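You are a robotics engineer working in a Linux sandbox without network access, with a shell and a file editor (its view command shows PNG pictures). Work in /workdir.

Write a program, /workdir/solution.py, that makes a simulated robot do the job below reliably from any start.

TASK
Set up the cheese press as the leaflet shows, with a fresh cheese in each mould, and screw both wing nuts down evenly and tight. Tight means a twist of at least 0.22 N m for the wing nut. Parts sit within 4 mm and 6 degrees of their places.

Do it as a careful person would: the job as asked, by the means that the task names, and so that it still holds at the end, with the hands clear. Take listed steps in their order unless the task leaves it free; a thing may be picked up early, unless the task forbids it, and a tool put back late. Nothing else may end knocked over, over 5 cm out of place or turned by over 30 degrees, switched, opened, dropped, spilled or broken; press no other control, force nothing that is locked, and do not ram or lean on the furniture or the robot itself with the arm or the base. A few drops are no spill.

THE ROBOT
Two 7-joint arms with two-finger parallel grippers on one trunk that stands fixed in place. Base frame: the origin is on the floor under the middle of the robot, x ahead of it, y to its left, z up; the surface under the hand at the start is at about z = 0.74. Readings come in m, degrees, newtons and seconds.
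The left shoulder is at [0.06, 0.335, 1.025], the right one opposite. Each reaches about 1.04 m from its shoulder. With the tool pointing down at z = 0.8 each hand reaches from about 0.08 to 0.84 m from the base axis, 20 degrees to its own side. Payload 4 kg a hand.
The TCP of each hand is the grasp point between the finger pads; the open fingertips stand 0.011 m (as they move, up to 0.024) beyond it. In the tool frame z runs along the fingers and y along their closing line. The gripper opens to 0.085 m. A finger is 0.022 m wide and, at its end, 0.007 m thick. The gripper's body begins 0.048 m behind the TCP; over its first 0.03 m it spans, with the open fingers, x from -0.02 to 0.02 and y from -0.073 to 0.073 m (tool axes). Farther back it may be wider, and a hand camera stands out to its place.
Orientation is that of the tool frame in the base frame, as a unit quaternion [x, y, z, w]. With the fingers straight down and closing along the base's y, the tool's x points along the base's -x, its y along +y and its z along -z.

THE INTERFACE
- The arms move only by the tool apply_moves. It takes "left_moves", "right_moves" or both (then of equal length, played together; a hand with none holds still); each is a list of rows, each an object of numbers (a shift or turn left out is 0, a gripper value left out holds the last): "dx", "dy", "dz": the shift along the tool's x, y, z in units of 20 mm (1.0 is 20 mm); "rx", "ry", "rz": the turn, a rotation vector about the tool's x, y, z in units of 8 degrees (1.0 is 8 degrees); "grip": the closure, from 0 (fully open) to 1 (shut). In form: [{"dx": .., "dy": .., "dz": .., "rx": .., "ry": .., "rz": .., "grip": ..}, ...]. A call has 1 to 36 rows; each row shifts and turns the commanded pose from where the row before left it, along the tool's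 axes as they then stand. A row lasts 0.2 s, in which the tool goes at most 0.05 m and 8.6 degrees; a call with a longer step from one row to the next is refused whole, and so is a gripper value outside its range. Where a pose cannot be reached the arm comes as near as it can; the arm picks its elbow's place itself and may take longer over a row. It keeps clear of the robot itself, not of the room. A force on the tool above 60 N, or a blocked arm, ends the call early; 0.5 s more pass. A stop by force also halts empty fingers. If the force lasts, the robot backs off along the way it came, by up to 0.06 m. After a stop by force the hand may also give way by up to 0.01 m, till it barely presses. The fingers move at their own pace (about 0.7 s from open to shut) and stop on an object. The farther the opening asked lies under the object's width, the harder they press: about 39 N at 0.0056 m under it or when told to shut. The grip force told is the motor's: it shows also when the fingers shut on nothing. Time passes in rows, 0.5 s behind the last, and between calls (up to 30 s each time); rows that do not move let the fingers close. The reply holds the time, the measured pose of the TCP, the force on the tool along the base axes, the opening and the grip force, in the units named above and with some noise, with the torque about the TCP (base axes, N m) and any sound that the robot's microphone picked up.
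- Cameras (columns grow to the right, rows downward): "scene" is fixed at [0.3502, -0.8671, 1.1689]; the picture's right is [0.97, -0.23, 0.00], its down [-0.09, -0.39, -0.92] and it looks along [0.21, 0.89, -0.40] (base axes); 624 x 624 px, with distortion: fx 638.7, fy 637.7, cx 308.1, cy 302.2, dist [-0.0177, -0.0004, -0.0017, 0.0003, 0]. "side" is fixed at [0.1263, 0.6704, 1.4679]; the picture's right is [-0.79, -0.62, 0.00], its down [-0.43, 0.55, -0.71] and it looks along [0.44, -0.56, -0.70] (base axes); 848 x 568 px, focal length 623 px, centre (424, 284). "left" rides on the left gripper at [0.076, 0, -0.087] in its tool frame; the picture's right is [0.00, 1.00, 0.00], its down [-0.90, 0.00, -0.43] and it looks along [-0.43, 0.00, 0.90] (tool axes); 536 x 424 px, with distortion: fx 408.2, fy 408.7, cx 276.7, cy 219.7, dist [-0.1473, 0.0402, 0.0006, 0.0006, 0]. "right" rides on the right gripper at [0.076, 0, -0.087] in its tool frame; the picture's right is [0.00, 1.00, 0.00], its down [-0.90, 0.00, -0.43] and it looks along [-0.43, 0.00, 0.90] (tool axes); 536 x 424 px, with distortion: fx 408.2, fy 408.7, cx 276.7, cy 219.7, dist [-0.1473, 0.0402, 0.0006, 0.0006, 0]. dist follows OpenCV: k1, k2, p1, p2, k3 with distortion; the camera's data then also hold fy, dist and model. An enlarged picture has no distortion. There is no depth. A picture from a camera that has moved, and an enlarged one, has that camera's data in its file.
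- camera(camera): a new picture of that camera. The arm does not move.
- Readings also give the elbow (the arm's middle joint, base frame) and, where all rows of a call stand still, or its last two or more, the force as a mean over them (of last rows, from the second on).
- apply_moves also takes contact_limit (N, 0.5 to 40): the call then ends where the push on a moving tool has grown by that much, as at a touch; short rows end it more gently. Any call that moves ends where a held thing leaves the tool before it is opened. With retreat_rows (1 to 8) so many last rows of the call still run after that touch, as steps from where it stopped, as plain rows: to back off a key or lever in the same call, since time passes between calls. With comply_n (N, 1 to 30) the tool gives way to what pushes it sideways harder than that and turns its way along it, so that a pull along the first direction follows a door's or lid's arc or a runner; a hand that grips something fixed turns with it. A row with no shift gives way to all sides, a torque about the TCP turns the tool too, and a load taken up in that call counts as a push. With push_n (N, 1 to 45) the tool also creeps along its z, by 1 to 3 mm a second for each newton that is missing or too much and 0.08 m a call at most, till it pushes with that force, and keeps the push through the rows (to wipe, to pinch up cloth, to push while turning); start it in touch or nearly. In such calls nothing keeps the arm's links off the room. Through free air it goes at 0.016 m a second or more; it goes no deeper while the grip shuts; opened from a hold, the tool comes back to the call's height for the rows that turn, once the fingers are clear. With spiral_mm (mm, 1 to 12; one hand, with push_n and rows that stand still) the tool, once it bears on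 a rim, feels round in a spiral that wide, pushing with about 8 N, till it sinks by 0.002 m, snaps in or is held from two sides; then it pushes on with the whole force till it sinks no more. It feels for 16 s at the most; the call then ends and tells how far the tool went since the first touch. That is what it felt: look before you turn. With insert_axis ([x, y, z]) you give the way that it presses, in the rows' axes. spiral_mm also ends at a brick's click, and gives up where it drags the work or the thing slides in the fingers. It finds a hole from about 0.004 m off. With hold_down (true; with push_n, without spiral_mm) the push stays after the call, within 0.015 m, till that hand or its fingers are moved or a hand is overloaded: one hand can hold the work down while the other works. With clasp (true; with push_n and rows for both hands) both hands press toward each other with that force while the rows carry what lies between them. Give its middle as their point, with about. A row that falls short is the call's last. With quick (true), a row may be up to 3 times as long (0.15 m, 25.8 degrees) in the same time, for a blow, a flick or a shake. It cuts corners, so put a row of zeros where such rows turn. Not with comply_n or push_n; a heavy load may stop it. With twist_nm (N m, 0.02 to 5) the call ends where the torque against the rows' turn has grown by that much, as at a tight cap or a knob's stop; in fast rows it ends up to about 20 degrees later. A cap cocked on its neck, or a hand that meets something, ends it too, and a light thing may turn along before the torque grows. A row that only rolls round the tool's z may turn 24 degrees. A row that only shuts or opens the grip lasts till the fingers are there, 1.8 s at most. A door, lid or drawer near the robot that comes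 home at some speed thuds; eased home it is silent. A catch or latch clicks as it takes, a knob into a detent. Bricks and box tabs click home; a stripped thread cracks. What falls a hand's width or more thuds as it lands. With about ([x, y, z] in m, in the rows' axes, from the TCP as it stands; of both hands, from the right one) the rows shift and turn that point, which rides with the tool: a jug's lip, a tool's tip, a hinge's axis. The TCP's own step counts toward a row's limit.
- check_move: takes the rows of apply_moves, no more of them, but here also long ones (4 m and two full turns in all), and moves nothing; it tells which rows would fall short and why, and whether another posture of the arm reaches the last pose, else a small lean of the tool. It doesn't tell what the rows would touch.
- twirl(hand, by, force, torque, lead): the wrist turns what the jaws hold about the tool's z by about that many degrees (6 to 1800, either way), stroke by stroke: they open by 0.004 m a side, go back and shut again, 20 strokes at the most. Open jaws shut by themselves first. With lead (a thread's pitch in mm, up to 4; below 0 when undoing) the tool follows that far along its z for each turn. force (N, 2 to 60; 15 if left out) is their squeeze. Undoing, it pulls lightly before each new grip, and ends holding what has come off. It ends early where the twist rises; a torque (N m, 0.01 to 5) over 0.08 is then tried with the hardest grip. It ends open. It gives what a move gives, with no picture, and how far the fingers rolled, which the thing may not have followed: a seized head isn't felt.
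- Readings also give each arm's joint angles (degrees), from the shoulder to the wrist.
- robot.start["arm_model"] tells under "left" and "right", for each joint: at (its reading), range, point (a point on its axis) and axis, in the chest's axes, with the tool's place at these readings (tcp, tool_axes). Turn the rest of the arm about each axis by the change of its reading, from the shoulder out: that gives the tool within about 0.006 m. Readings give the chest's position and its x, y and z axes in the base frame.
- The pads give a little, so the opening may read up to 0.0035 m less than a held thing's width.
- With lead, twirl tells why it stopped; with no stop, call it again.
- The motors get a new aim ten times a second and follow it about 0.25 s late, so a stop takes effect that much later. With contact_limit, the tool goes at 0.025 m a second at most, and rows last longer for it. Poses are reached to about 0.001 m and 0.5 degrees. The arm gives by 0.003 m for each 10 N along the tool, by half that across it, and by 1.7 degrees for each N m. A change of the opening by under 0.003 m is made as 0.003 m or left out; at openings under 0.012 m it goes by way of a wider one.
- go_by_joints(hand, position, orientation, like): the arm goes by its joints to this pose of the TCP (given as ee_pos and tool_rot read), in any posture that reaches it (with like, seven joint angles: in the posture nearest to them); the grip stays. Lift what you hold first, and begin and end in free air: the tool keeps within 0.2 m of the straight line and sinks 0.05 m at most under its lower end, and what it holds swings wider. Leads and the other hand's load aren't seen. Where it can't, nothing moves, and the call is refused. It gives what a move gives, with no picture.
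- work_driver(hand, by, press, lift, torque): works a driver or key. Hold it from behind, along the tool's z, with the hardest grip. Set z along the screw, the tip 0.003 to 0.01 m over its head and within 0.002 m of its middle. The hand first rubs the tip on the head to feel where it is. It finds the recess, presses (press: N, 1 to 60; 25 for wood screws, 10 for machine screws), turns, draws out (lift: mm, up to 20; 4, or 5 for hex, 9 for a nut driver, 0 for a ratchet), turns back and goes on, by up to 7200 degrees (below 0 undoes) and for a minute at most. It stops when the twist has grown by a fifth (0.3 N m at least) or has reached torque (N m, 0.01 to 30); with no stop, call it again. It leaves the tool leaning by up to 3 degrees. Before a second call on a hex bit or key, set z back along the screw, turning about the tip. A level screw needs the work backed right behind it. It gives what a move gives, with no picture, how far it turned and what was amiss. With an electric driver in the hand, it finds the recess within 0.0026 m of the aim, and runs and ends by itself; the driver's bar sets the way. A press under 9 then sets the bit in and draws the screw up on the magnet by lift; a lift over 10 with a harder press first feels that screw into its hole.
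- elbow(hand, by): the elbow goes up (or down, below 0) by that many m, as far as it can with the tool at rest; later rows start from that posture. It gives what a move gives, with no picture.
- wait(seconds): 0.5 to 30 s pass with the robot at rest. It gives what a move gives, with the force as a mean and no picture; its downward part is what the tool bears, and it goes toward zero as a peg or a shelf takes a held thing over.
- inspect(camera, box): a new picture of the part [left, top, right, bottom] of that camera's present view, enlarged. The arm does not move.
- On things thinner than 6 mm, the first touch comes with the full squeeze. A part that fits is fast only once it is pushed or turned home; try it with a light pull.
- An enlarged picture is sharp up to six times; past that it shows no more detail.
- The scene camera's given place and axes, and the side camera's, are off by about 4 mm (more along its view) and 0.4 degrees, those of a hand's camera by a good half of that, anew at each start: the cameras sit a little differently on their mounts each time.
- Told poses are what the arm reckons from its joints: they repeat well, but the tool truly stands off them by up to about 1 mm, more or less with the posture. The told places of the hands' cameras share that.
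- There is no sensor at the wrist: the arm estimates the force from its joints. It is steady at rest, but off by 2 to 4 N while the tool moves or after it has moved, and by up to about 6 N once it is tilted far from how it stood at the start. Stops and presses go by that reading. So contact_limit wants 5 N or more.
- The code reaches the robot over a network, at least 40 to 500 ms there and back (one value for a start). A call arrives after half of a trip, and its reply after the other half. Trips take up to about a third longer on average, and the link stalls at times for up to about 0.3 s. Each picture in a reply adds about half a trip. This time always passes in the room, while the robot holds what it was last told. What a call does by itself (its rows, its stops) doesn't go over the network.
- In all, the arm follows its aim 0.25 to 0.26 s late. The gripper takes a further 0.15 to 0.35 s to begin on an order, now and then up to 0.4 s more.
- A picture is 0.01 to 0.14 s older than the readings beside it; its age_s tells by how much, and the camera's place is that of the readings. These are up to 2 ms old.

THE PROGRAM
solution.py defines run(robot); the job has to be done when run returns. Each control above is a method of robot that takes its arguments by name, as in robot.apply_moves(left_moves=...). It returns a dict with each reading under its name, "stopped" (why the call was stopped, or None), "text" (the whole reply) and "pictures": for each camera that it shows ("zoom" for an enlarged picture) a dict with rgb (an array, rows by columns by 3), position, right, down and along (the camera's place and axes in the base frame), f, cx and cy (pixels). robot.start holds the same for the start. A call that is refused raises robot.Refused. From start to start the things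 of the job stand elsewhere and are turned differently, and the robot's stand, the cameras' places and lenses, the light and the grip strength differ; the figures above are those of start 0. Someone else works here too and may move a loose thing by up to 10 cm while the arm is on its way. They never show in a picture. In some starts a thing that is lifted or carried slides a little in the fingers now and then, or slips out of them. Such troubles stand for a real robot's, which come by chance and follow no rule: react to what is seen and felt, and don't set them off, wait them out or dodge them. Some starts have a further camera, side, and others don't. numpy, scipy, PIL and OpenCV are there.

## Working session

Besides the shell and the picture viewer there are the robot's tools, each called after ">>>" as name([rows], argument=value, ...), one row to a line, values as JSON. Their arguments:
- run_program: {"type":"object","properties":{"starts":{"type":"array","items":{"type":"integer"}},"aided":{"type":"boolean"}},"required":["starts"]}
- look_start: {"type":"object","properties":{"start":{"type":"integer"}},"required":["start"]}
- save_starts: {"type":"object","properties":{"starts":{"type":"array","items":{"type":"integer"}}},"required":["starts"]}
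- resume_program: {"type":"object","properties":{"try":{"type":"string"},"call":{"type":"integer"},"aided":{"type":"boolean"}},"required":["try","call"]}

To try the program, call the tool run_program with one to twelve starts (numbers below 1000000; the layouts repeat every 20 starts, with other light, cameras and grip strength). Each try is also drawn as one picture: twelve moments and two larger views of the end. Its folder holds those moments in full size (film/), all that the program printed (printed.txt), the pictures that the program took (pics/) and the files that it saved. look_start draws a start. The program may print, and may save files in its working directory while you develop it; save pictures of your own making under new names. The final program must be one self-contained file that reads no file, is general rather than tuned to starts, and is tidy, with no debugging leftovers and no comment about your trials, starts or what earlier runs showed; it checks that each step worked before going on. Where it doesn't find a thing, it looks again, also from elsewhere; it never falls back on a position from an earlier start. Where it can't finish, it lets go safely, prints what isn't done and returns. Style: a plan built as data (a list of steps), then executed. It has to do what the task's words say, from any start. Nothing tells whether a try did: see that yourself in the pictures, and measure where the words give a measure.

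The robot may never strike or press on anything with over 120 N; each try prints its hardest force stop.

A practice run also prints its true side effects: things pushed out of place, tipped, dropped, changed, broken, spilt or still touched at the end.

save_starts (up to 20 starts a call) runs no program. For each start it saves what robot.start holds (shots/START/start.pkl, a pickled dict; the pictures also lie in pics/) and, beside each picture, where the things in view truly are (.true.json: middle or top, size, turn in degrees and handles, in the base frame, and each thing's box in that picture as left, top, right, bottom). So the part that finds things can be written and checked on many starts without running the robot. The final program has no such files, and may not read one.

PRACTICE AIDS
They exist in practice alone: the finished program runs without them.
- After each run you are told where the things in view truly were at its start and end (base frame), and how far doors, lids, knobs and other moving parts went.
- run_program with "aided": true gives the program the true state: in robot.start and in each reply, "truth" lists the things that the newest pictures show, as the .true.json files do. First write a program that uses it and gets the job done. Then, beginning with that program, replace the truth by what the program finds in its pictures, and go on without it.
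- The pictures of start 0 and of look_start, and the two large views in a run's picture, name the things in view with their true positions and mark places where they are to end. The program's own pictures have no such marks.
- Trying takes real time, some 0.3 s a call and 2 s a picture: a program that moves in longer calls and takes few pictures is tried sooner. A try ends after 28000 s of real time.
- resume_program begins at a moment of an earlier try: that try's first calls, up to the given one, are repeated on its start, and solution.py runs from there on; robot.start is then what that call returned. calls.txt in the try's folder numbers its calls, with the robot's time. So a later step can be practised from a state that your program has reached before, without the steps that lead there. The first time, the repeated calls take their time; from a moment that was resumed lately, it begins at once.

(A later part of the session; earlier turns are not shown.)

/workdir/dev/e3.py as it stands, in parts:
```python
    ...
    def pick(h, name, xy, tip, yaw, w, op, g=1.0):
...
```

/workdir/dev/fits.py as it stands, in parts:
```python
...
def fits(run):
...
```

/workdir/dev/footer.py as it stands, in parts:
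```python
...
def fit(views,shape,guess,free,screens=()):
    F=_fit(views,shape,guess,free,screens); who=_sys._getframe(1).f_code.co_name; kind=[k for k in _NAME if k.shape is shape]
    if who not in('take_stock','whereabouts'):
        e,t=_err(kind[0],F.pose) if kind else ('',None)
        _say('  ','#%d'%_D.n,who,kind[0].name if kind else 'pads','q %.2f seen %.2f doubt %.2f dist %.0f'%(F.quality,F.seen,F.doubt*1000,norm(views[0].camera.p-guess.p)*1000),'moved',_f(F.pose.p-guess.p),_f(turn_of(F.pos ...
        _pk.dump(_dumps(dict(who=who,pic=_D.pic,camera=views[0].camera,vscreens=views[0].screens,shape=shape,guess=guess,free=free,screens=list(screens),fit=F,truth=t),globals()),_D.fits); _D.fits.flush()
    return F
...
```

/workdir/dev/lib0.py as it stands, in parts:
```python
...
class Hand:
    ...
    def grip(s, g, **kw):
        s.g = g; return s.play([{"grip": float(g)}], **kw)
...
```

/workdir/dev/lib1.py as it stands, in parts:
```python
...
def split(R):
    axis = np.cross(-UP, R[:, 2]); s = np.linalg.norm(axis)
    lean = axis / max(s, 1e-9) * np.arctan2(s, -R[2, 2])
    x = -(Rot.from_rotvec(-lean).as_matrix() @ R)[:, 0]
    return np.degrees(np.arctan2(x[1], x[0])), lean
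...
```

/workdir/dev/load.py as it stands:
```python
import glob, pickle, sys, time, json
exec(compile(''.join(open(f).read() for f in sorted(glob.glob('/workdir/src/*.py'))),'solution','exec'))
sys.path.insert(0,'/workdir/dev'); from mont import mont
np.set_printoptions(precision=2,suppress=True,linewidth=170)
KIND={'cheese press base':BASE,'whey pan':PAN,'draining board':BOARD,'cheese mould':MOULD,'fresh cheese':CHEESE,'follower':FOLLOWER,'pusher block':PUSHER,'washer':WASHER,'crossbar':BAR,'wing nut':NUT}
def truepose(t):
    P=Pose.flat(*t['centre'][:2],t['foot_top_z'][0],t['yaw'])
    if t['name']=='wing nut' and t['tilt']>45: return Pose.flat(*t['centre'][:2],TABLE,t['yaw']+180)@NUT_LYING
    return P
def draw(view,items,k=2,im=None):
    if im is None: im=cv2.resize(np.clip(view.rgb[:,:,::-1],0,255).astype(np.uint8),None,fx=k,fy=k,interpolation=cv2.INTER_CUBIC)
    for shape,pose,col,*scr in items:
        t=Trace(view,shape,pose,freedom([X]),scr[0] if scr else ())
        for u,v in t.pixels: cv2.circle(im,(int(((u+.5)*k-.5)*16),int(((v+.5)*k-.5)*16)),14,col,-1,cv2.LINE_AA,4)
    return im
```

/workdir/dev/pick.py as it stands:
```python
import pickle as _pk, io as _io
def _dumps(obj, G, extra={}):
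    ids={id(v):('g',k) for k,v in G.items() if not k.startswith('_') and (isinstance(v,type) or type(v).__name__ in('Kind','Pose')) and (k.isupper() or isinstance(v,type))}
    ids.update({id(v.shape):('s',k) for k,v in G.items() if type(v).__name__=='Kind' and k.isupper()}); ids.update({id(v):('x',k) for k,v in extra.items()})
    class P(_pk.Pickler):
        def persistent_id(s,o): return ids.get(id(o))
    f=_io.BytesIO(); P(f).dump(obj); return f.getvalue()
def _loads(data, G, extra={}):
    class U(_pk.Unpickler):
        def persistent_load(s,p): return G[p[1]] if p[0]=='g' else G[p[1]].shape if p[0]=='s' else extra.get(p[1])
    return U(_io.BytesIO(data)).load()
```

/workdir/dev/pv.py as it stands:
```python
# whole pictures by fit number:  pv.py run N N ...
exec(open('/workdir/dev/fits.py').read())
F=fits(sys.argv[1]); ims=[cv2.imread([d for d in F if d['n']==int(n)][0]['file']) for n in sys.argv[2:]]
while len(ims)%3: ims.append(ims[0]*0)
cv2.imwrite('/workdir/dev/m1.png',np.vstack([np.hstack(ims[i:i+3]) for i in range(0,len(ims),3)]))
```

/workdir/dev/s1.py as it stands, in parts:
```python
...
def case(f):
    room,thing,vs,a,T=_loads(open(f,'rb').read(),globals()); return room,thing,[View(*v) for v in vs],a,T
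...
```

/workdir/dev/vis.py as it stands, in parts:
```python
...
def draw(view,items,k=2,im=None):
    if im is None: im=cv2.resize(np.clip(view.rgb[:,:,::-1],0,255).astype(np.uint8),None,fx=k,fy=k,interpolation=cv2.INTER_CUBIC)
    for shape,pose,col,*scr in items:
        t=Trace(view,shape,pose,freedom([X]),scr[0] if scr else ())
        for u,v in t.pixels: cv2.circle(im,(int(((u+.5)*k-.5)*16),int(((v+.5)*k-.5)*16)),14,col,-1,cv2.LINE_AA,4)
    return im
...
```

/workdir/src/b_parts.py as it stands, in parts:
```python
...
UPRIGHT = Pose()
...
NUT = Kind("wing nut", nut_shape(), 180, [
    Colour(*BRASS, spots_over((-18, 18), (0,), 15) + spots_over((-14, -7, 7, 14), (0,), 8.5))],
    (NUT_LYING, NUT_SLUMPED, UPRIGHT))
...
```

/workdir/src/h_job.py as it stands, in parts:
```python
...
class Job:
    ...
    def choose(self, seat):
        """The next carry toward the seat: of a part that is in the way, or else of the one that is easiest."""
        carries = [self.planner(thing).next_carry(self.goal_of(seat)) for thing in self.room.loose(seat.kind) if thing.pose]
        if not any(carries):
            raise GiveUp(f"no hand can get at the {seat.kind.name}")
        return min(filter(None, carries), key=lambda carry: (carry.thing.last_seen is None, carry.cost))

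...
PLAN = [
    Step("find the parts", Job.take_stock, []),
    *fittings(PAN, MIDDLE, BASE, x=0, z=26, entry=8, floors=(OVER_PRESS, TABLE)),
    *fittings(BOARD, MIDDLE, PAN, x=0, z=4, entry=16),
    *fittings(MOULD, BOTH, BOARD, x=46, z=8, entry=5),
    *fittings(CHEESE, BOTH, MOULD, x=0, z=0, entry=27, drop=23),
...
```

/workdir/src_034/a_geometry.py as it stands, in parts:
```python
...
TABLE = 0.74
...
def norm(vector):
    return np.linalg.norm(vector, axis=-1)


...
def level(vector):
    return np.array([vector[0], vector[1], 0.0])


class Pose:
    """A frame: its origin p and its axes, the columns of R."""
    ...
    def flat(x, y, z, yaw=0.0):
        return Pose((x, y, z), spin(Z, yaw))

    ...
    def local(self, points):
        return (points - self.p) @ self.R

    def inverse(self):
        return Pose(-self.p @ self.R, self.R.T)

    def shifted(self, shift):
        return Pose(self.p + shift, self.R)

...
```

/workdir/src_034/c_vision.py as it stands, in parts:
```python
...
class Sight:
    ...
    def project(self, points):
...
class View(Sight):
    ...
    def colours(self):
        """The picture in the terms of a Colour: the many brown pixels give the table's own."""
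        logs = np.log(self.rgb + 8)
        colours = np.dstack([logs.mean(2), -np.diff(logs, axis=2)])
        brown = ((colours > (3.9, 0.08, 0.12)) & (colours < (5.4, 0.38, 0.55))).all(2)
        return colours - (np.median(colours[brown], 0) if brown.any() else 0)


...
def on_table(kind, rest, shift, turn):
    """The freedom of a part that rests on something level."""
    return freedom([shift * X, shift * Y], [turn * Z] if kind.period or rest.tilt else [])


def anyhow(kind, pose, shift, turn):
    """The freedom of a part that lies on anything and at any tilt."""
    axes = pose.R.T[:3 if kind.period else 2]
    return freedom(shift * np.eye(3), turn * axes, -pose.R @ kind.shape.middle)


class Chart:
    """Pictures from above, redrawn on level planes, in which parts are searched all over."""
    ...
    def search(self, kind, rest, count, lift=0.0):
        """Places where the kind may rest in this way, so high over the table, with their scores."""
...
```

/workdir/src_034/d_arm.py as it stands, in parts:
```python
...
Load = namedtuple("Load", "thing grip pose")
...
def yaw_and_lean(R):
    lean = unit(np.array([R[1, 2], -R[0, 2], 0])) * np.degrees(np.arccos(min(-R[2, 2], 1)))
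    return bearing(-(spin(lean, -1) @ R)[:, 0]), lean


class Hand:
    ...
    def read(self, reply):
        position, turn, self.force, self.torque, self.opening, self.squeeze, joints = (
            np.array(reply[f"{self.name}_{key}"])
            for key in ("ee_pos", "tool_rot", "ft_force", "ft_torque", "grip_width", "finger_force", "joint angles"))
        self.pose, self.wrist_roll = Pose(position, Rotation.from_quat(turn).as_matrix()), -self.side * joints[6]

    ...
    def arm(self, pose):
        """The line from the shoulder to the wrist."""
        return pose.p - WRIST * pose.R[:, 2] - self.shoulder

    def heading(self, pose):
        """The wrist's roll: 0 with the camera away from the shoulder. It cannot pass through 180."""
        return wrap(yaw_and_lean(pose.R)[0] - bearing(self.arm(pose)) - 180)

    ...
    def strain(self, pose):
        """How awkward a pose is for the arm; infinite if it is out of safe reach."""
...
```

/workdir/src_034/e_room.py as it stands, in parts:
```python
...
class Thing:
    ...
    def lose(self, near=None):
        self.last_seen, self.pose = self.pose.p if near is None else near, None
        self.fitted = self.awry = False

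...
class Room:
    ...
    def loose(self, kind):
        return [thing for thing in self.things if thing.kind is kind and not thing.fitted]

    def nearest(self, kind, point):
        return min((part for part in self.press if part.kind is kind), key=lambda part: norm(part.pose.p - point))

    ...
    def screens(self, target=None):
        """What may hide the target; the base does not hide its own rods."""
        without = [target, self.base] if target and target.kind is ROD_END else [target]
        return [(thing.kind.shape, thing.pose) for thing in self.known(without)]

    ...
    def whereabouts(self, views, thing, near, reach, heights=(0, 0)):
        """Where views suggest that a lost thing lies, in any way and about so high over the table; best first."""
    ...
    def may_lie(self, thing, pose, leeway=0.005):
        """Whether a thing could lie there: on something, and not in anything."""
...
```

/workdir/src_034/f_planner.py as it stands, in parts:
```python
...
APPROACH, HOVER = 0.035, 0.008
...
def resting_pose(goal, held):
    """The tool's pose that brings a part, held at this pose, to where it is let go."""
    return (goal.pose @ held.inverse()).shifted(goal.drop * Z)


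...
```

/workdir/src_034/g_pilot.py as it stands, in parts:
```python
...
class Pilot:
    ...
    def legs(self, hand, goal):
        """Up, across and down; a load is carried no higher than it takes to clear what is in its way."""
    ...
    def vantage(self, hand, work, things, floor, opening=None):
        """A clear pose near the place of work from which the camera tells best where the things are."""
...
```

```bash
cd /workdir; sed -n '328,352p' runs/035_start51/calls.txt; ls runs/035_start51/pics | tail -12; python - <<'EOF'
import json,glob
fs=sorted(glob.glob('/workdir/runs/035_start51/pics/*.json'),key=lambda x:int(x.split('/')[-1].split('_')[0]))
print(json.load(open(fs[-1])))
EOF
tail -8 runs/035_start51/log.txt | cut -c1-400; python dev/pv.py 035_start49 12 13 14 15
```

```text
328 656.6 s apply_moves
329 658.0 s apply_moves
330 662.8 s apply_moves
331 662.9 s camera
332 667.1 s apply_moves
333 668.9 s apply_moves
334 670.1 s apply_moves
335 671.5 s apply_moves
336 677.0 s apply_moves
337 678.4 s apply_moves
338 679.6 s apply_moves
339 680.8 s apply_moves
340 681.9 s apply_moves
341 683.1 s apply_moves
342 684.1 s apply_moves
343 685.1 s apply_moves
344 686.1 s apply_moves
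345 687.1 s apply_moves
346 688.1 s apply_moves
347 689.1 s apply_moves
348 694.6 s apply_moves
349 694.7 s camera
350 699.1 s apply_moves
351 699.2 s camera
352 700.6 s apply_moves
359_left.json
359_left.png
366_left.json
366_left.png
368_left.json
368_left.png
372_left.json
372_left.png
391_left.json
391_left.png
393_left.json
393_left.png
{'position': [0.4198, -0.0378, 0.8551], 'right': [-0.5022, -0.8647, 0.0041], 'down': [-0.7833, 0.4569, 0.4214], 'along': [-0.3663, 0.2083, -0.9068], 'f': 408.2, 'cx': 276.7, 'cy': 219.7, 'fy': 408.7, 'dist': [-0.1473, 0.0402, 0.0006, 0.0006, 0], 'model': 'radial', 'age_s': 0.048}
346 688s    short: h: 0.0601 right_finger_force: 0.0 right_joint angles: [-81.5, 25.1, -88.7, 97.7, 25.4, 82.5, -10.8] right_elbow: [0.0741, -0.503, 1.408] left joints allow a turn about the tool's z of: [360.0, 0.0] chest position: [-0.0001, 0.0, 1.0248] chest axes: [[1.0, 0.0, 0.0], [0.0, 1.0, 0.0], [0.0, 0.0, 1.0]]
346 688s TROUBLE Trouble the left arm fell 35 mm short
347 689s    short: h: 0.0601 right_finger_force: 0.0 right_joint angles: [-81.5, 25.1, -88.7, 97.7, 25.4, 82.5, -10.8] right_elbow: [0.0741, -0.503, 1.408] left joints allow a turn about the tool's z of: [360.0, 0.0] chest position: [-0.0001, 0.0, 1.0248] chest axes: [[1.0, 0.0, 0.0], [0.0, 1.0, 0.0], [0.0, 0.0, 1.0]]
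349 695s    #93 check_hold wing nut q 0.83 seen 0.61 doubt 0.50 dist 134 moved (-0.7 0.4 -0.6) (0.3 0.3 -0.1) err(0.1 0.4 -0.5) dyaw -0.2 tilt 0.4/0
349 695s    #93 check_hold wing nut q 0.84 seen 0.61 doubt 0.61 dist 134 moved (-0.9 0.6 -1.0) (0.4 0.3 -0.1) err(-0.2 0.5 -0.9) dyaw -0.2 tilt 0.4/0
350 699s    feel off (-0.9 -0.5 0.5) rot (-0.1 -0.1 -0.2) F [-0.1 -0.2 -0.7]
351 699s    #94 check_hold wing nut q 0.86 seen 0.61 doubt 0.50 dist 135 moved (-0.1 0.1 -0.3) (-0.1 -0.1 0.0) err(-0.0 0.7 -0.6) dyaw -0.2 tilt 0.4/1
351 699s    #94 check_hold wing nut q 0.86 seen 0.61 doubt 0.60 dist 135 moved (-0.2 0.1 -0.5) (-0.2 -0.2 0.0) err(-0.2 0.8 -0.8) dyaw -0.2 tilt 0.5/1
```

View /workdir/dev/m1.png

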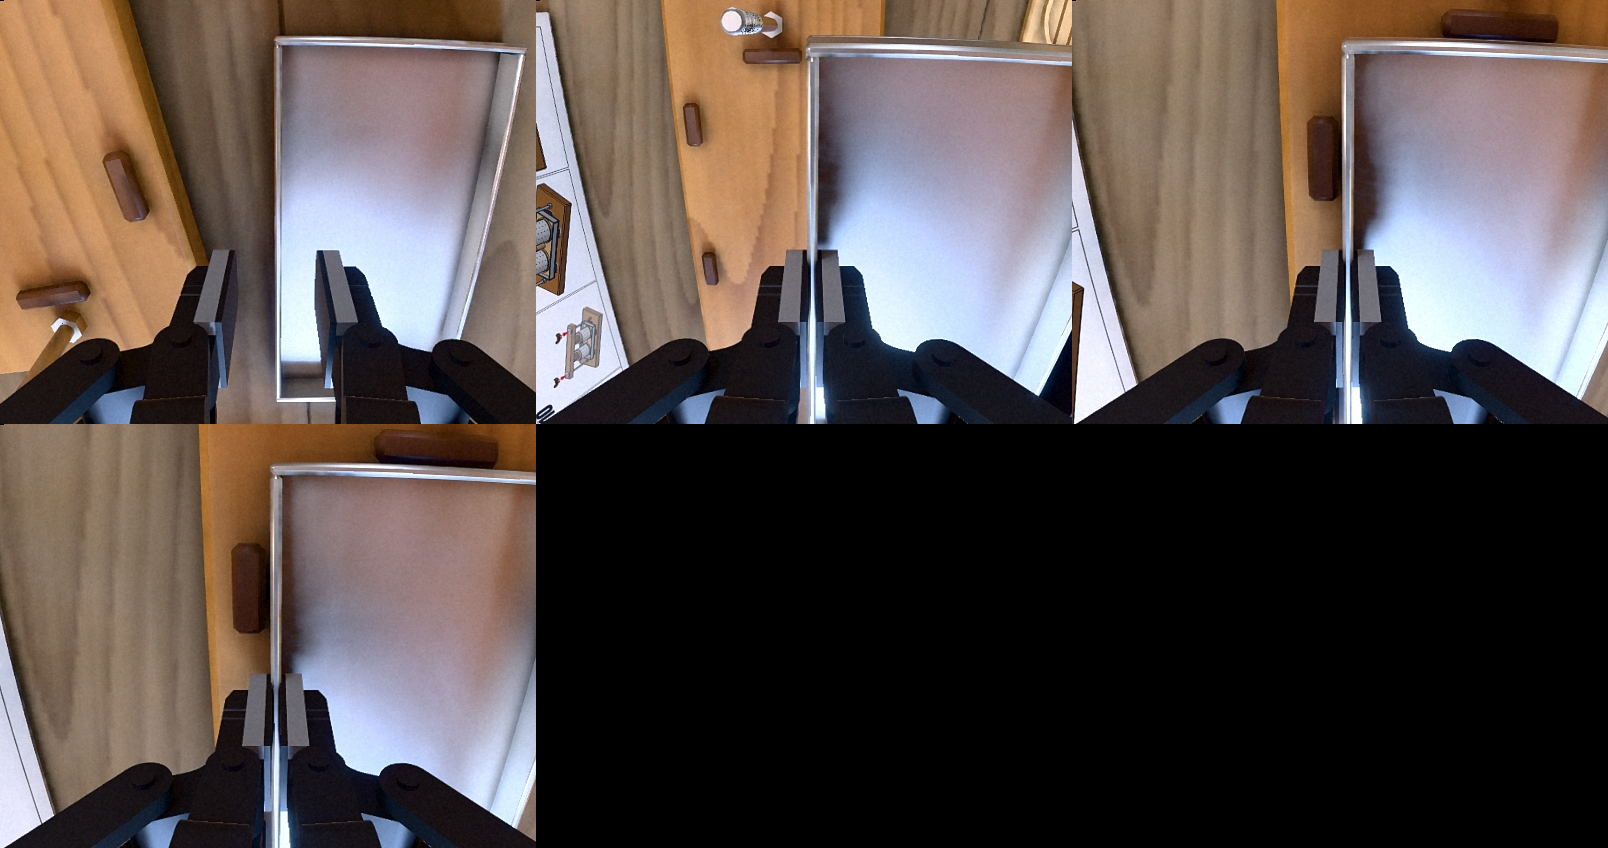

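View /workdir/runs/035_start51/film.png

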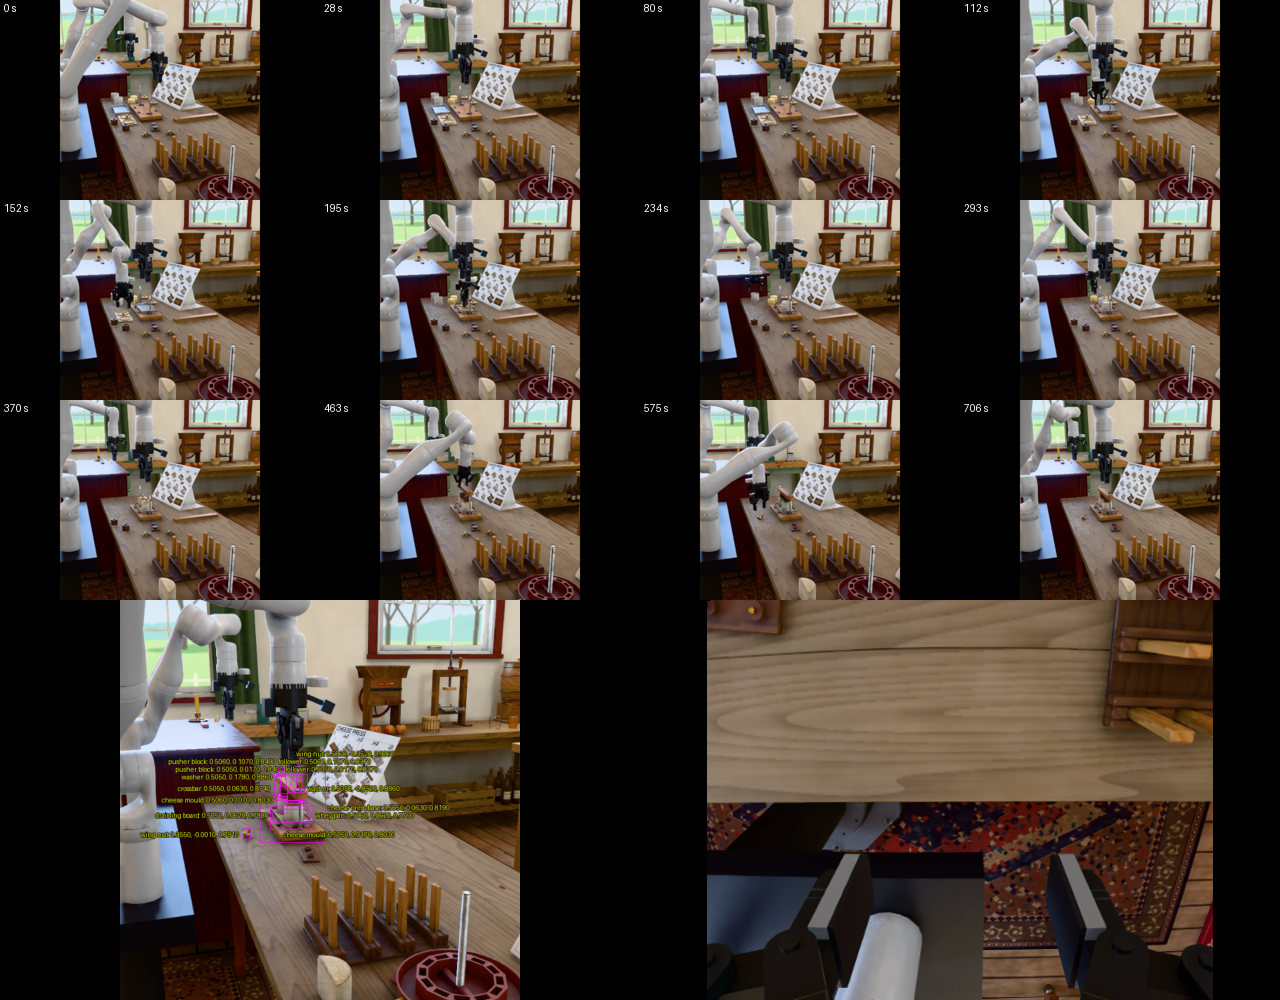

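```bash
cd /workdir; cat > dev/r1.py <<'EOF'
exec(open('/workdir/dev/fits.py').read())
_,job=_loads(open('/workdir/runs/035_start51/state_304.pkl','rb').read(),globals()); room=job.room; hand=job.hands[0]
nut=room.loose(NUT)[0]; nut.pose=Pose.flat(.355,-.05,TABLE,0); nut.rest=UPRIGHT
seat=PLAN[15].details[0]; c=job.choose(seat); tool=c.pick@c.grip.tool
hand.aim=hand.pose=tool.shifted(APPROACH*Z); hand.wrist_roll=hand.heading(hand.aim); hand.opening=.0476; hand.load=Load(nut,c.grip,c.grip.tool.inverse()); nut.lose()
hover=resting_pose(c.goal,hand.load.pose).shifted((c.goal.entry+HOVER)*Z); guides=[room.nearest(k,hover.p) for k in seat.guides]
v=job.pilot.vantage(hand,hover,guides,TABLE)
for leg in job.pilot.legs(hand,v):
    for p in leg: print((p.p*1000).round(0),'yaw %.0f'%yaw_and_lean(p.R)[0],'head %.0f'%hand.heading(p),'reach %.3f'%norm(hand.arm(p)),'strain %.1f'%hand.strain(p))
    print()
EOF
python dev/r1.py; grep -B6 -A6 "short:" runs/035_start43/log.txt runs/034_start14/log.txt | cut -c1-330; cat dev/s1.py
```

```text
[355. -50. 810.] yaw 90 head -37 reach 0.494 strain 0.1
[355. -50. 820.] yaw 90 head -37 reach 0.496 strain 0.1

[351. -44. 822.] yaw 94 head -34 reach 0.490 strain 0.1
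[342. -33. 824.] yaw 101 head -27 reach 0.477 strain 0.1
[336. -22. 826.] yaw 108 head -20 reach 0.465 strain 0.0
[332. -11. 828.] yaw 115 head -13 reach 0.454 strain 0.0
[329.  -0. 828.] yaw 122 head -7 reach 0.445 strain 0.0
[328.  11. 828.] yaw 129 head -0 reach 0.436 strain 0.0
[329.  22. 828.] yaw 136 head 6 reach 0.428 strain 0.0
[331.  33. 828.] yaw 143 head 12 reach 0.422 strain 0.0
[335.  44. 828.] yaw 151 head 17 reach 0.417 strain 0.0
[342.  55. 828.] yaw 158 head 23 reach 0.413 strain 0.0
[349.  66. 837.] yaw 165 head 28 reach 0.414 strain 0.0
[359.  77. 851.] yaw 172 head 33 reach 0.418 strain 0.0
[371.  88. 867.] yaw 179 head 38 reach 0.425 strain 0.0
[384.  99. 884.] yaw -174 head 42 reach 0.435 strain 0.0
[399. 110. 902.] yaw -167 head 47 reach 0.448 strain 0.0
[416. 121. 918.] yaw -159 head 52 reach 0.462 strain 0.0
[434. 132. 923.] yaw -152 head 56 reach 0.474 strain 0.0
[454. 143. 927.] yaw -145 head 61 reach 0.487 strain 0.0
[477. 154. 933.] yaw -138 head 65 reach 0.504 strain 0.0
[488. 159. 933.] yaw -135 head 68 reach 0.511 strain 0.0

runs/035_start43/log.txt-537 1435s    stop stopped in row 3 (right hand): the held thing left the tool F [0.1, 0.4, 0.5] Tz -0.06
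runs/035_start43/log.txt-538 1436s  stroke y -54 (40.0 1.2 0.6) z 886.96 twist 0.83 turned 2 err(0.3 -0.3 0.5) dyaw -1.7 tilt 0.0/0
runs/035_start43/log.txt-541 1444s    #118 locate wing nut q 0.78 seen 0.65 doubt 0.14 dist 161 moved (0.3 2.0 0.0) (0.0 0.0 -6.2) err(-0.8 1.6 -0.4) dyaw 0.8 tilt 0.0/0
runs/035_start43/log.txt-542 1448s    feel off (-0.2 -0.3 0.1) rot (-0.2 -0.1 0.1) F [0.2 1.3 0.1]
runs/035_start43/log.txt-544 1453s    stop stopped in row 10 (left hand): the torque grew by the amount asked F [-1.1, -0.4, -1.2] Tz 1.04
runs/035_start43/log.txt-545 1455s  stroke y 172 (40.0 1.2 0.6) z 887.13 twist 1.10 turned 1 err(-0.8 1.6 -0.4) dyaw 0.4 tilt 0.0/0
runs/035_start43/log.txt:546 1459s    short: t_finger_force: 0.0 right_joint angles: [-141.4, -14.1, -104.9, 97.8, -13.8, 78.8, 38.8] right_elbow: [0.136, -0.2519, 1.4311] left joints allow a turn about the tool's z of: [220.0, -190.0] chest position: [0.0001, -0.0, 1.0248] chest axes: [[1.0, 0.0001, 0.0], [-0.0001, 1.0, 0.0], [
runs/035_start43/log.txt-546 1459s TROUBLE Trouble the left arm fell 8 mm short
runs/035_start43/log.txt-550 1467s    #119 locate wing nut q 0.77 seen 0.65 doubt 0.13 dist 162 moved (-0.9 -1.6 0.0) (0.0 0.0 1.7) err(-0.1 0.1 0.5) dyaw 0.1 tilt 0.0/0
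runs/035_start43/log.txt-551 1471s    feel off (0.0 0.0 -0.6) rot (-0.0 0.2 -0.2) F [0.7 0.1 1.9]
runs/035_start43/log.txt-553 1476s    stop stopped in row 10 (right hand): the torque grew by the amount asked F [0.6, 0.9, 0.5] Tz 0.63
runs/035_start43/log.txt-554 1477s    stop stopped in row 3 (right hand): the held thing left the tool F [0.4, -0.5, -0.7] Tz -0.16
runs/035_start43/log.txt-555 1479s  stroke y -54 (40.0 1.2 0.6) z 886.95 twist 0.66 turned 2 err(-0.1 0.1 0.5) dyaw -1.9 tilt 0.0/0
--
runs/034_start14/log.txt-28 48s  stock base:(-2.3 -1.3 0.5) leafle:) crossb:(-2.7 -0.1 0.0) whey p:(-0.1 1.4 0.0) draini:(-2.4 -1.0 -0.5) mould:(0.5 1.0 0.0) cheese:(1.3 1.2 1.0) follow:(1.4 1.2 -0.5) pusher:(-3.2 0.0 0.0) washer:(-2.6 -0.6 0.0) wing n:(-3.1 -1.2 0.0) mould:(0.8 0.9 0.0) cheese:(1.5 1.1 1.0) follow:(1.5 1.0 -0.5
runs/034_start14/log.txt-28 48s DONE 0 find the parts cpu 34
runs/034_start14/log.txt-28 48s  pick whey pan left cost 0.4 (401 99 771) yaw 79 lean 0 -> (563 -59 797) yaw 92 lean 0 fine
runs/034_start14/log.txt-31 85s    #12 locate whey pan q 0.56 seen 0.61 doubt 0.17 dist 199 moved (0.7 -0.7 0.0) (0.0 0.0 0.5) err(0.6 0.7 0.0) dyaw -0.5 tilt 0.0/0
runs/034_start14/log.txt-32 90s    feel off (-1.1 0.1 -0.1) rot (-0.2 0.0 -0.3) F [ 0.3 -1.   2.5]
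runs/034_start14/log.txt-35 94s TROUBLE Slipped the whey pan slipped out of the fingers
runs/034_start14/log.txt:37 97s    short: 853 right_finger_force: 0.1 right_joint angles: [-142.2, -13.3, -106.6, 97.8, -13.0, 78.8, 37.5] right_elbow: [0.1329, -0.256, 1.433] left joints allow a turn about the tool's z of: [170.0, -300.0] chest position: [-0.0001, -0.0, 1.025] chest axes: [[1.0, 0.0, 0.0], [0.0, 1.0, 0.0], [0.0
runs/034_start14/log.txt-37 97s TROUBLE Trouble the left arm fell 35 mm short
runs/034_start14/log.txt-44 108s  stray 3 whey pan truly (444 109 750) tilt 0 | 0.70 e1 t0 | 0.38 e27 t0 | 0.37 e45 t0 cpu 6
runs/034_start14/log.txt-48 125s  stray 2 whey pan truly (444 109 750) tilt 0 | 0.63 e2 t0 | 0.40 e22 t0a | 0.40 e35 t0a cpu 2
runs/034_start14/log.txt-48 125s    #17 examine whey pan q 0.64 seen 1.42 doubt 0.30 dist 179 moved (-0.1 0.0 -0.8) (-0.3 -0.3 0.2) err(-0.7 1.7 -0.8) dyaw -0.4 tilt 0.4/0
runs/034_start14/log.txt-48 125s    #17 examine whey pan q 0.52 seen 1.42 doubt 0.13 dist 179 moved (0.0 0.0 0.0) (0.0 0.0 0.0) err(-0.5 1.6 0.0) dyaw -0.5 tilt 0.0/0
runs/034_start14/log.txt-48 125s    #17 locate whey pan q 0.47 seen 0.70 doubt 0.20 dist 179 moved (-0.3 -2.0 0.0) (0.0 0.0 0.3) err(-0.8 -0.4 0.0) dyaw -0.2 tilt 0.0/0
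# offline whereabouts on saved cases
exec(open('/workdir/dev/load.py').read()); exec(open('/workdir/dev/pick.py').read())
def case(f):
    room,thing,vs,a,T=_loads(open(f,'rb').read(),globals()); return room,thing,[View(*v) for v in vs],a,T
if __name__=='__main__':
  for f in sys.argv[1:]:
    room,thing,views,a,T=case(f); t0=time.process_time(); finds=room.whereabouts(views,thing,*a); out=[]
    for x in finds:
        c=x.pose(thing.kind.shape.middle)
        if len(out)<3 and all(norm(c-o[0])>.01 or abs(x.pose.tilt-o[1].pose.tilt)>20 for o in out): out.append((c,x))
    def q(x): return fit(views,thing.kind.shape,x.pose,anyhow(thing.kind,x.pose,.001,1),room.screens())
    print(f[5:-4],len(views),thing.kind.name[:8],*['t%d'%t['tilt'] for t in T],*['| %.2f q%.2f s%.1f e%.0f t%d%s'%(x.merit,q(x).quality,q(x).seen,1000*min([norm(c-t['centre']) for t in T],default=-.001),x.pose.tilt,'a'*x.awry) for c,x in out],'%.0fs'%(time.process_time()-t0),flush=True)
```

```bash
cd /workdir; ls runs/035_start45/*.pkl; python - <<'EOF'
exec(open('/workdir/dev/fits.py').read())
ims=[]
for n in (187,247):
    room,thing,vs,a,T=_loads(open(f'/workdir/runs/035_start45/stray_{n}.pkl','rb').read(),globals())
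    for pic,cam,scr in vs: ims.append(pic['rgb'][:,:,::-1])
    print(a,T)
while len(ims)%3: ims.append(ims[0]*0)
cv2.imwrite('/workdir/dev/m2.png',np.vstack([np.hstack(ims[i:i+3]) for i in range(0,len(ims),3)]))
EOF
```

```text
runs/035_start45/fits.pkl
runs/035_start45/state_111.pkl
runs/035_start45/state_127.pkl
runs/035_start45/state_143.pkl
runs/035_start45/state_157.pkl
runs/035_start45/state_171.pkl
runs/035_start45/state_28.pkl
runs/035_start45/state_46.pkl
runs/035_start45/state_76.pkl
runs/035_start45/state_94.pkl
runs/035_start45/stray_187.pkl
runs/035_start45/stray_191.pkl
runs/035_start45/stray_195.pkl
runs/035_start45/stray_218.pkl
runs/035_start45/stray_222.pkl
runs/035_start45/stray_226.pkl
runs/035_start45/stray_247.pkl
runs/035_start45/stray_251.pkl
runs/035_start45/stray_256.pkl
runs/035_start45/stray_278.pkl
runs/035_start45/stray_283.pkl
runs/035_start45/stray_288.pkl
(array([ 0.45, -0.16,  0.82]), 0.15, (0, np.float64(0.10160104749265916))) [{'name': 'pusher block', 'centre': [0.494, -0.236, 0.759], 'size': [0.038, 0.038, 0.03], 'yaw': -106.0, 'tilt': 90, 'foot_top_z': [0.737, 0.781]}]
(array([ 0.49, -0.24,  0.77]), 0.04, (np.float64(-0.027483901385041726), np.float64(0.03251609861495827))) [{'name': 'pusher block', 'centre': [0.494, -0.236, 0.759], 'size': [0.038, 0.038, 0.03], 'yaw': -106.0, 'tilt': 90, 'foot_top_z': [0.737, 0.781]}]
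```

View /workdir/dev/m2.png

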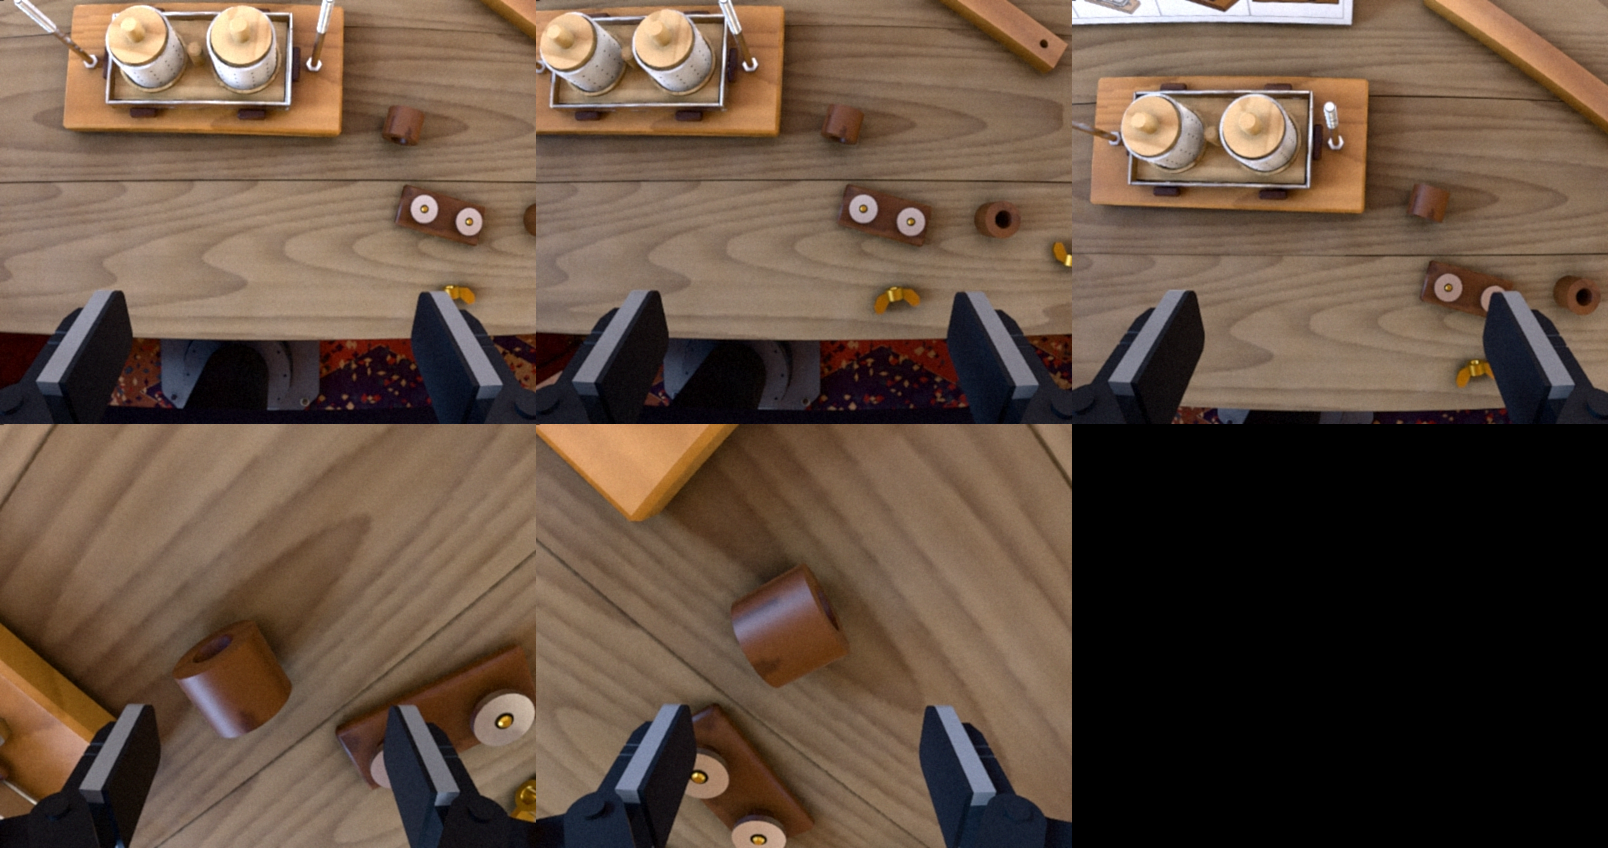

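```bash
cd /workdir; cat > dev/s5.py <<'EOF'
__name__='x'; exec(open('/workdir/dev/s1.py').read())
for f in sys.argv[1:]:
    room,thing,views,a,T=case(f); kind=thing.kind; c=np.array(T[0]['centre'])
    chart=Chart(views,c[:2]-.06,c[:2]+.06)
    for rest in (*kind.rests,*kind.tumbles):
        for score,guess in chart.search(kind,rest,1,0):
            tints=[(im[tuple(np.round((guess(rest.local(spots))[:,:2]-chart.low)/chart.CELL).astype(int).clip(0,47).T[::-1])].mean()) for im,spots in chart.tints(kind,rest,rest)]
            found=fit(views,kind.shape,guess,anyhow(kind,guess,.008,14),room.screens())
            print('tilt %.0f score %.2f'%(rest.tilt,score),np.round(tints,2),'err',((guess(kind.shape.middle)-c)*1000).round(0),'may',room.may_lie(thing,guess,.011),'-> q %.2f seen %.2f tilt %.0f'%(found.quality,found.seen,found.pose.tilt),((found.pose(kind.shape.middle)-c)*1000).round(0),room.may_lie(thing,found.pose))
    for v in views:
        px=v.project(c+.019*Z).astype(int); print(v.floor.round(3),np.median(v.colours()[px[1]-8:px[1]+8,px[0]-8:px[0]+8].reshape(-1,3),0).round(2))
EOF
python dev/s5.py runs/035_start45/stray_187.pkl runs/035_start45/stray_247.pkl; ls runs/0*/stray_*.pkl | wc -l
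```

```text
tilt 0 score 0.10 [0.6  0.17 0.86] err [-5. -5. -4.] may True -> q 0.34 seen 3.18 tilt 18 [-0. -3. -3.] True
tilt 30 score 0.18 [0.79] err [0. 3. 3.] may True -> q 0.36 seen 3.21 tilt 23 [-0. -2. -2.] True
tilt 60 score 0.28 [0.78] err [ 5. 18.  5.] may True -> q 0.32 seen 3.23 tilt 78 [ 8. 26.  6.] True
tilt 90 score 0.35 [0.69] err [ 0. -2. -0.] may True -> q 0.49 seen 2.26 tilt 103 [ 0. -9. -7.] False
0.034 [-0.3   0.21  0.05]
0.037 [-0.29  0.22  0.03]
0.032 [-0.33  0.23  0.07]
tilt 0 score 0.08 [0.23 0.17 0.79] err [ 0. -2. -4.] may True -> q 0.33 seen 2.12 tilt 14 [-3.  3. -8.] False
tilt 30 score 0.14 [0.46] err [3. 0. 3.] may True -> q 0.30 seen 2.13 tilt 13 [-3.  3. -7.] False
tilt 60 score 0.25 [0.63] err [3. 0. 5.] may True -> q 0.31 seen 2.14 tilt 60 [2. 0. 6.] True
tilt 90 score 0.20 [0.43] err [ -5. -10.  -0.] may True -> q 0.35 seen 1.71 tilt 80 [-2. -2.  0.] True
0.039 [-0.32  0.2  -0.08]
0.037 [-0.49  0.29  0.37]
105
```

```bash
cd /workdir; cat > dev/s6.py <<'EOF'
__name__='x'; exec(open('/workdir/dev/s1.py').read())
ims=[]
for f in sys.argv[1:]:
    room,thing,views,a,T=case(f); kind=thing.kind; c=np.array(T[0]['centre']); rest=kind.tumbles[2]; best=[]
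    for yaw in range(0,360,10):
        g=Pose.flat(*c[:2],TABLE,yaw)@rest; best.append((fit(views,kind.shape,g,on_table(kind,rest,.004,6),room.screens()),yaw))
    best.sort(key=lambda b:-b[0].quality); print([(y,round(b.quality,2),((b.pose(kind.shape.middle)-c)*1000).round(0).tolist()) for b,y in best[:4]])
    for v in views[:2]:
        k=4; px=v.project(c).astype(int).clip(70,v.size-70); raw=cv2.resize(v.rgb[:,:,::-1].astype(np.uint8),None,fx=k,fy=k,interpolation=cv2.INTER_CUBIC)
        ims.append(draw(v,[(kind.shape,best[0][0].pose,(0,255,0))],k,raw)[(px[1]-70)*k:(px[1]+70)*k,(px[0]-70)*k:(px[0]+70)*k])
cv2.imwrite('/workdir/dev/m1.png',np.vstack([np.hstack(ims[i:i+2]) for i in range(0,len(ims),2)]))
EOF
python dev/s6.py runs/035_start45/stray_187.pkl runs/035_start45/stray_247.pkl
```

```text
[(250, np.float64(0.67), [-2.0, -2.0, -0.0]), (260, np.float64(0.66), [-2.0, -2.0, -0.0]), (270, np.float64(0.66), [-2.0, -2.0, -0.0]), (240, np.float64(0.65), [-2.0, -2.0, -0.0])]
[(250, np.float64(0.63), [0.0, -0.0, -0.0]), (260, np.float64(0.63), [0.0, -0.0, -0.0]), (80, np.float64(0.62), [0.0, -0.0, -0.0]), (70, np.float64(0.62), [0.0, -0.0, -0.0])]
```

View /workdir/dev/m1.png

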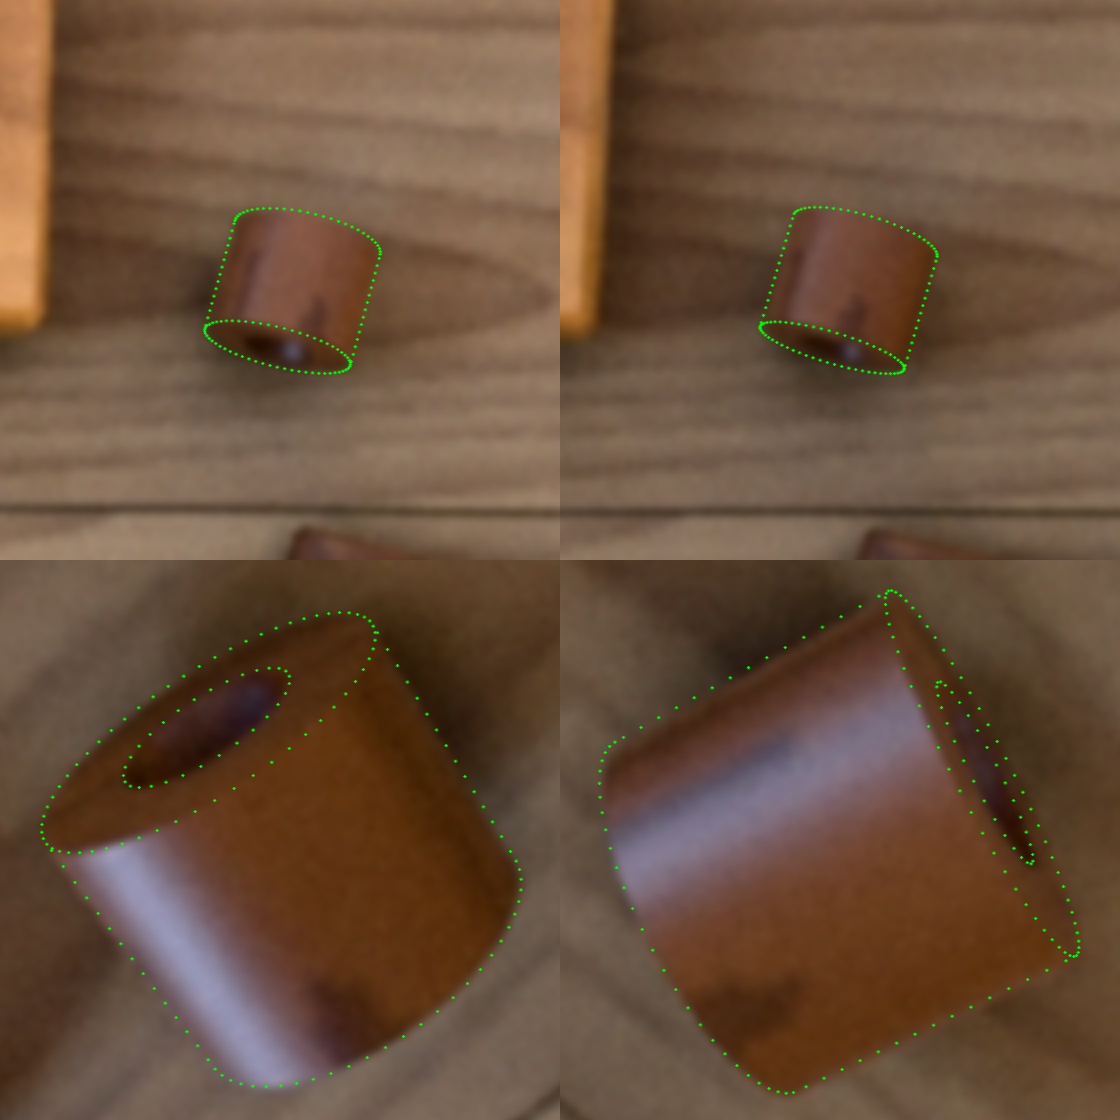

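```bash
cd /workdir; cat > dev/s7.py <<'EOF'
# benchmark of whereabouts: s7.py tag part nparts
__name__='x'; exec(open('/workdir/dev/s1.py').read())
tag,part,n=sys.argv[1],int(sys.argv[2]),int(sys.argv[3])
files=sorted(glob.glob('/workdir/runs/0*/stray_*.pkl'))
if len(sys.argv)>4: files=[f for f in files if any(a in f for a in sys.argv[4:])]
res={}
for f in files[part::n]:
    try: room,thing,views,a,T=case(f)
    except Exception as e: print(f,'ERR',e); continue
    t0=time.process_time(); finds=room.whereabouts(views,thing,*a); out=[]
    for x in finds:
        c=x.pose(thing.kind.shape.middle); t=min(T,key=lambda t:norm(c-t['centre']),default=None)
        out.append(dict(merit=x.merit,e=1000*norm(c-t['centre']) if t else 999,tilt=x.pose.tilt,ttilt=t['tilt'] if t else -1,awry=x.awry,c=c,pose=(x.pose.p,x.pose.R),extra=getattr(x,'extra',None)))
    there=[t for t in T if norm(level(a[0]-t['centre']))<a[1]+.01]
    res[f]=dict(kind=thing.kind.name,n=len(views),there=there,finds=out,cpu=time.process_time()-t0)
pickle.dump(res,open(f'/tmp/bench_{tag}_{part}.pkl','wb'))
EOF
cat > dev/s8.py <<'EOF'
import pickle,glob,sys,numpy as np
R={}
for f in glob.glob(f'/tmp/bench_{sys.argv[1]}_*.pkl'): R.update(pickle.load(open(f,'rb')))
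def good(x,k):
    d=abs(x['tilt']-x['ttilt'])
    if k in('mould','cheese','pusher block','washer','crossbar'): d=min(d,abs(180-x['tilt']-x['ttilt']))
    return x['e']<9 and d<18
rows=[]
for f,r in sorted(R.items(),key=lambda i:(i[1]['n'],i[1]['kind'],i[0])):
    g=max([x['merit'] for x in r['finds'] if good(x,r['kind'])],default=0); nearbad=max([x['merit'] for x in r['finds'] if not good(x,r['kind']) and x['e']<30],default=0); far=max([x['merit'] for x in r['finds'] if x['e']>=30],default=0)
    rows.append('%s%s %s n%d t%s %.2f/%.2f/%.2f'%('!' if r['there'] and g<=max(nearbad,far) else ' ',f[15:-4].replace('start','').replace('/stray',''),r['kind'][:4],r['n'],r['there'][0]['tilt'] if r['there'] else '-',g,nearbad,far))
for i in range(0,len(rows),4): print(' |'.join(x.ljust(40) for x in rows[i:i+4]))
print('cpu',np.mean([r['cpu'] for r in R.values()]),'bad',sum(x[0]=='!' for x in rows))
EOF
export OMP_NUM_THREADS=1 OPENBLAS_NUM_THREADS=1; (python dev/s7.py old 0 2 & python dev/s7.py old 1 2; wait); python dev/s8.py old
```

```text
cpu nan bad 0Traceback (most recent call last):
Traceback (most recent call last):
  File "/workdir/dev/s7.py", line 10, in <module>
    t0=time.process_time(); finds=room.whereabouts(views,thing,*a); out=[]
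                                  ~~~~~~~~~~~~~~~~^^^^^^^^^^^^^^^^
TypeError: Room.whereabouts() takes from 5 to 6 positional arguments but 7 were given
  File "/workdir/dev/s7.py", line 10, in <module>
    t0=time.process_time(); finds=room.whereabouts(views,thing,*a); out=[]
                                  ~~~~~~~~~~~~~~~~^^^^^^^^^^^^^^^^
TypeError: Room.whereabouts() takes from 5 to 6 positional arguments but 7 were given
numpy/_core/fromnumeric.py:3860: RuntimeWarning: Mean of empty slice.
  return _methods._mean(a, axis=axis, dtype=dtype,
numpy/_core/_methods.py:144: RuntimeWarning: invalid value encountered in scalar divide
  ret = ret.dtype.type(ret / rcount)
```

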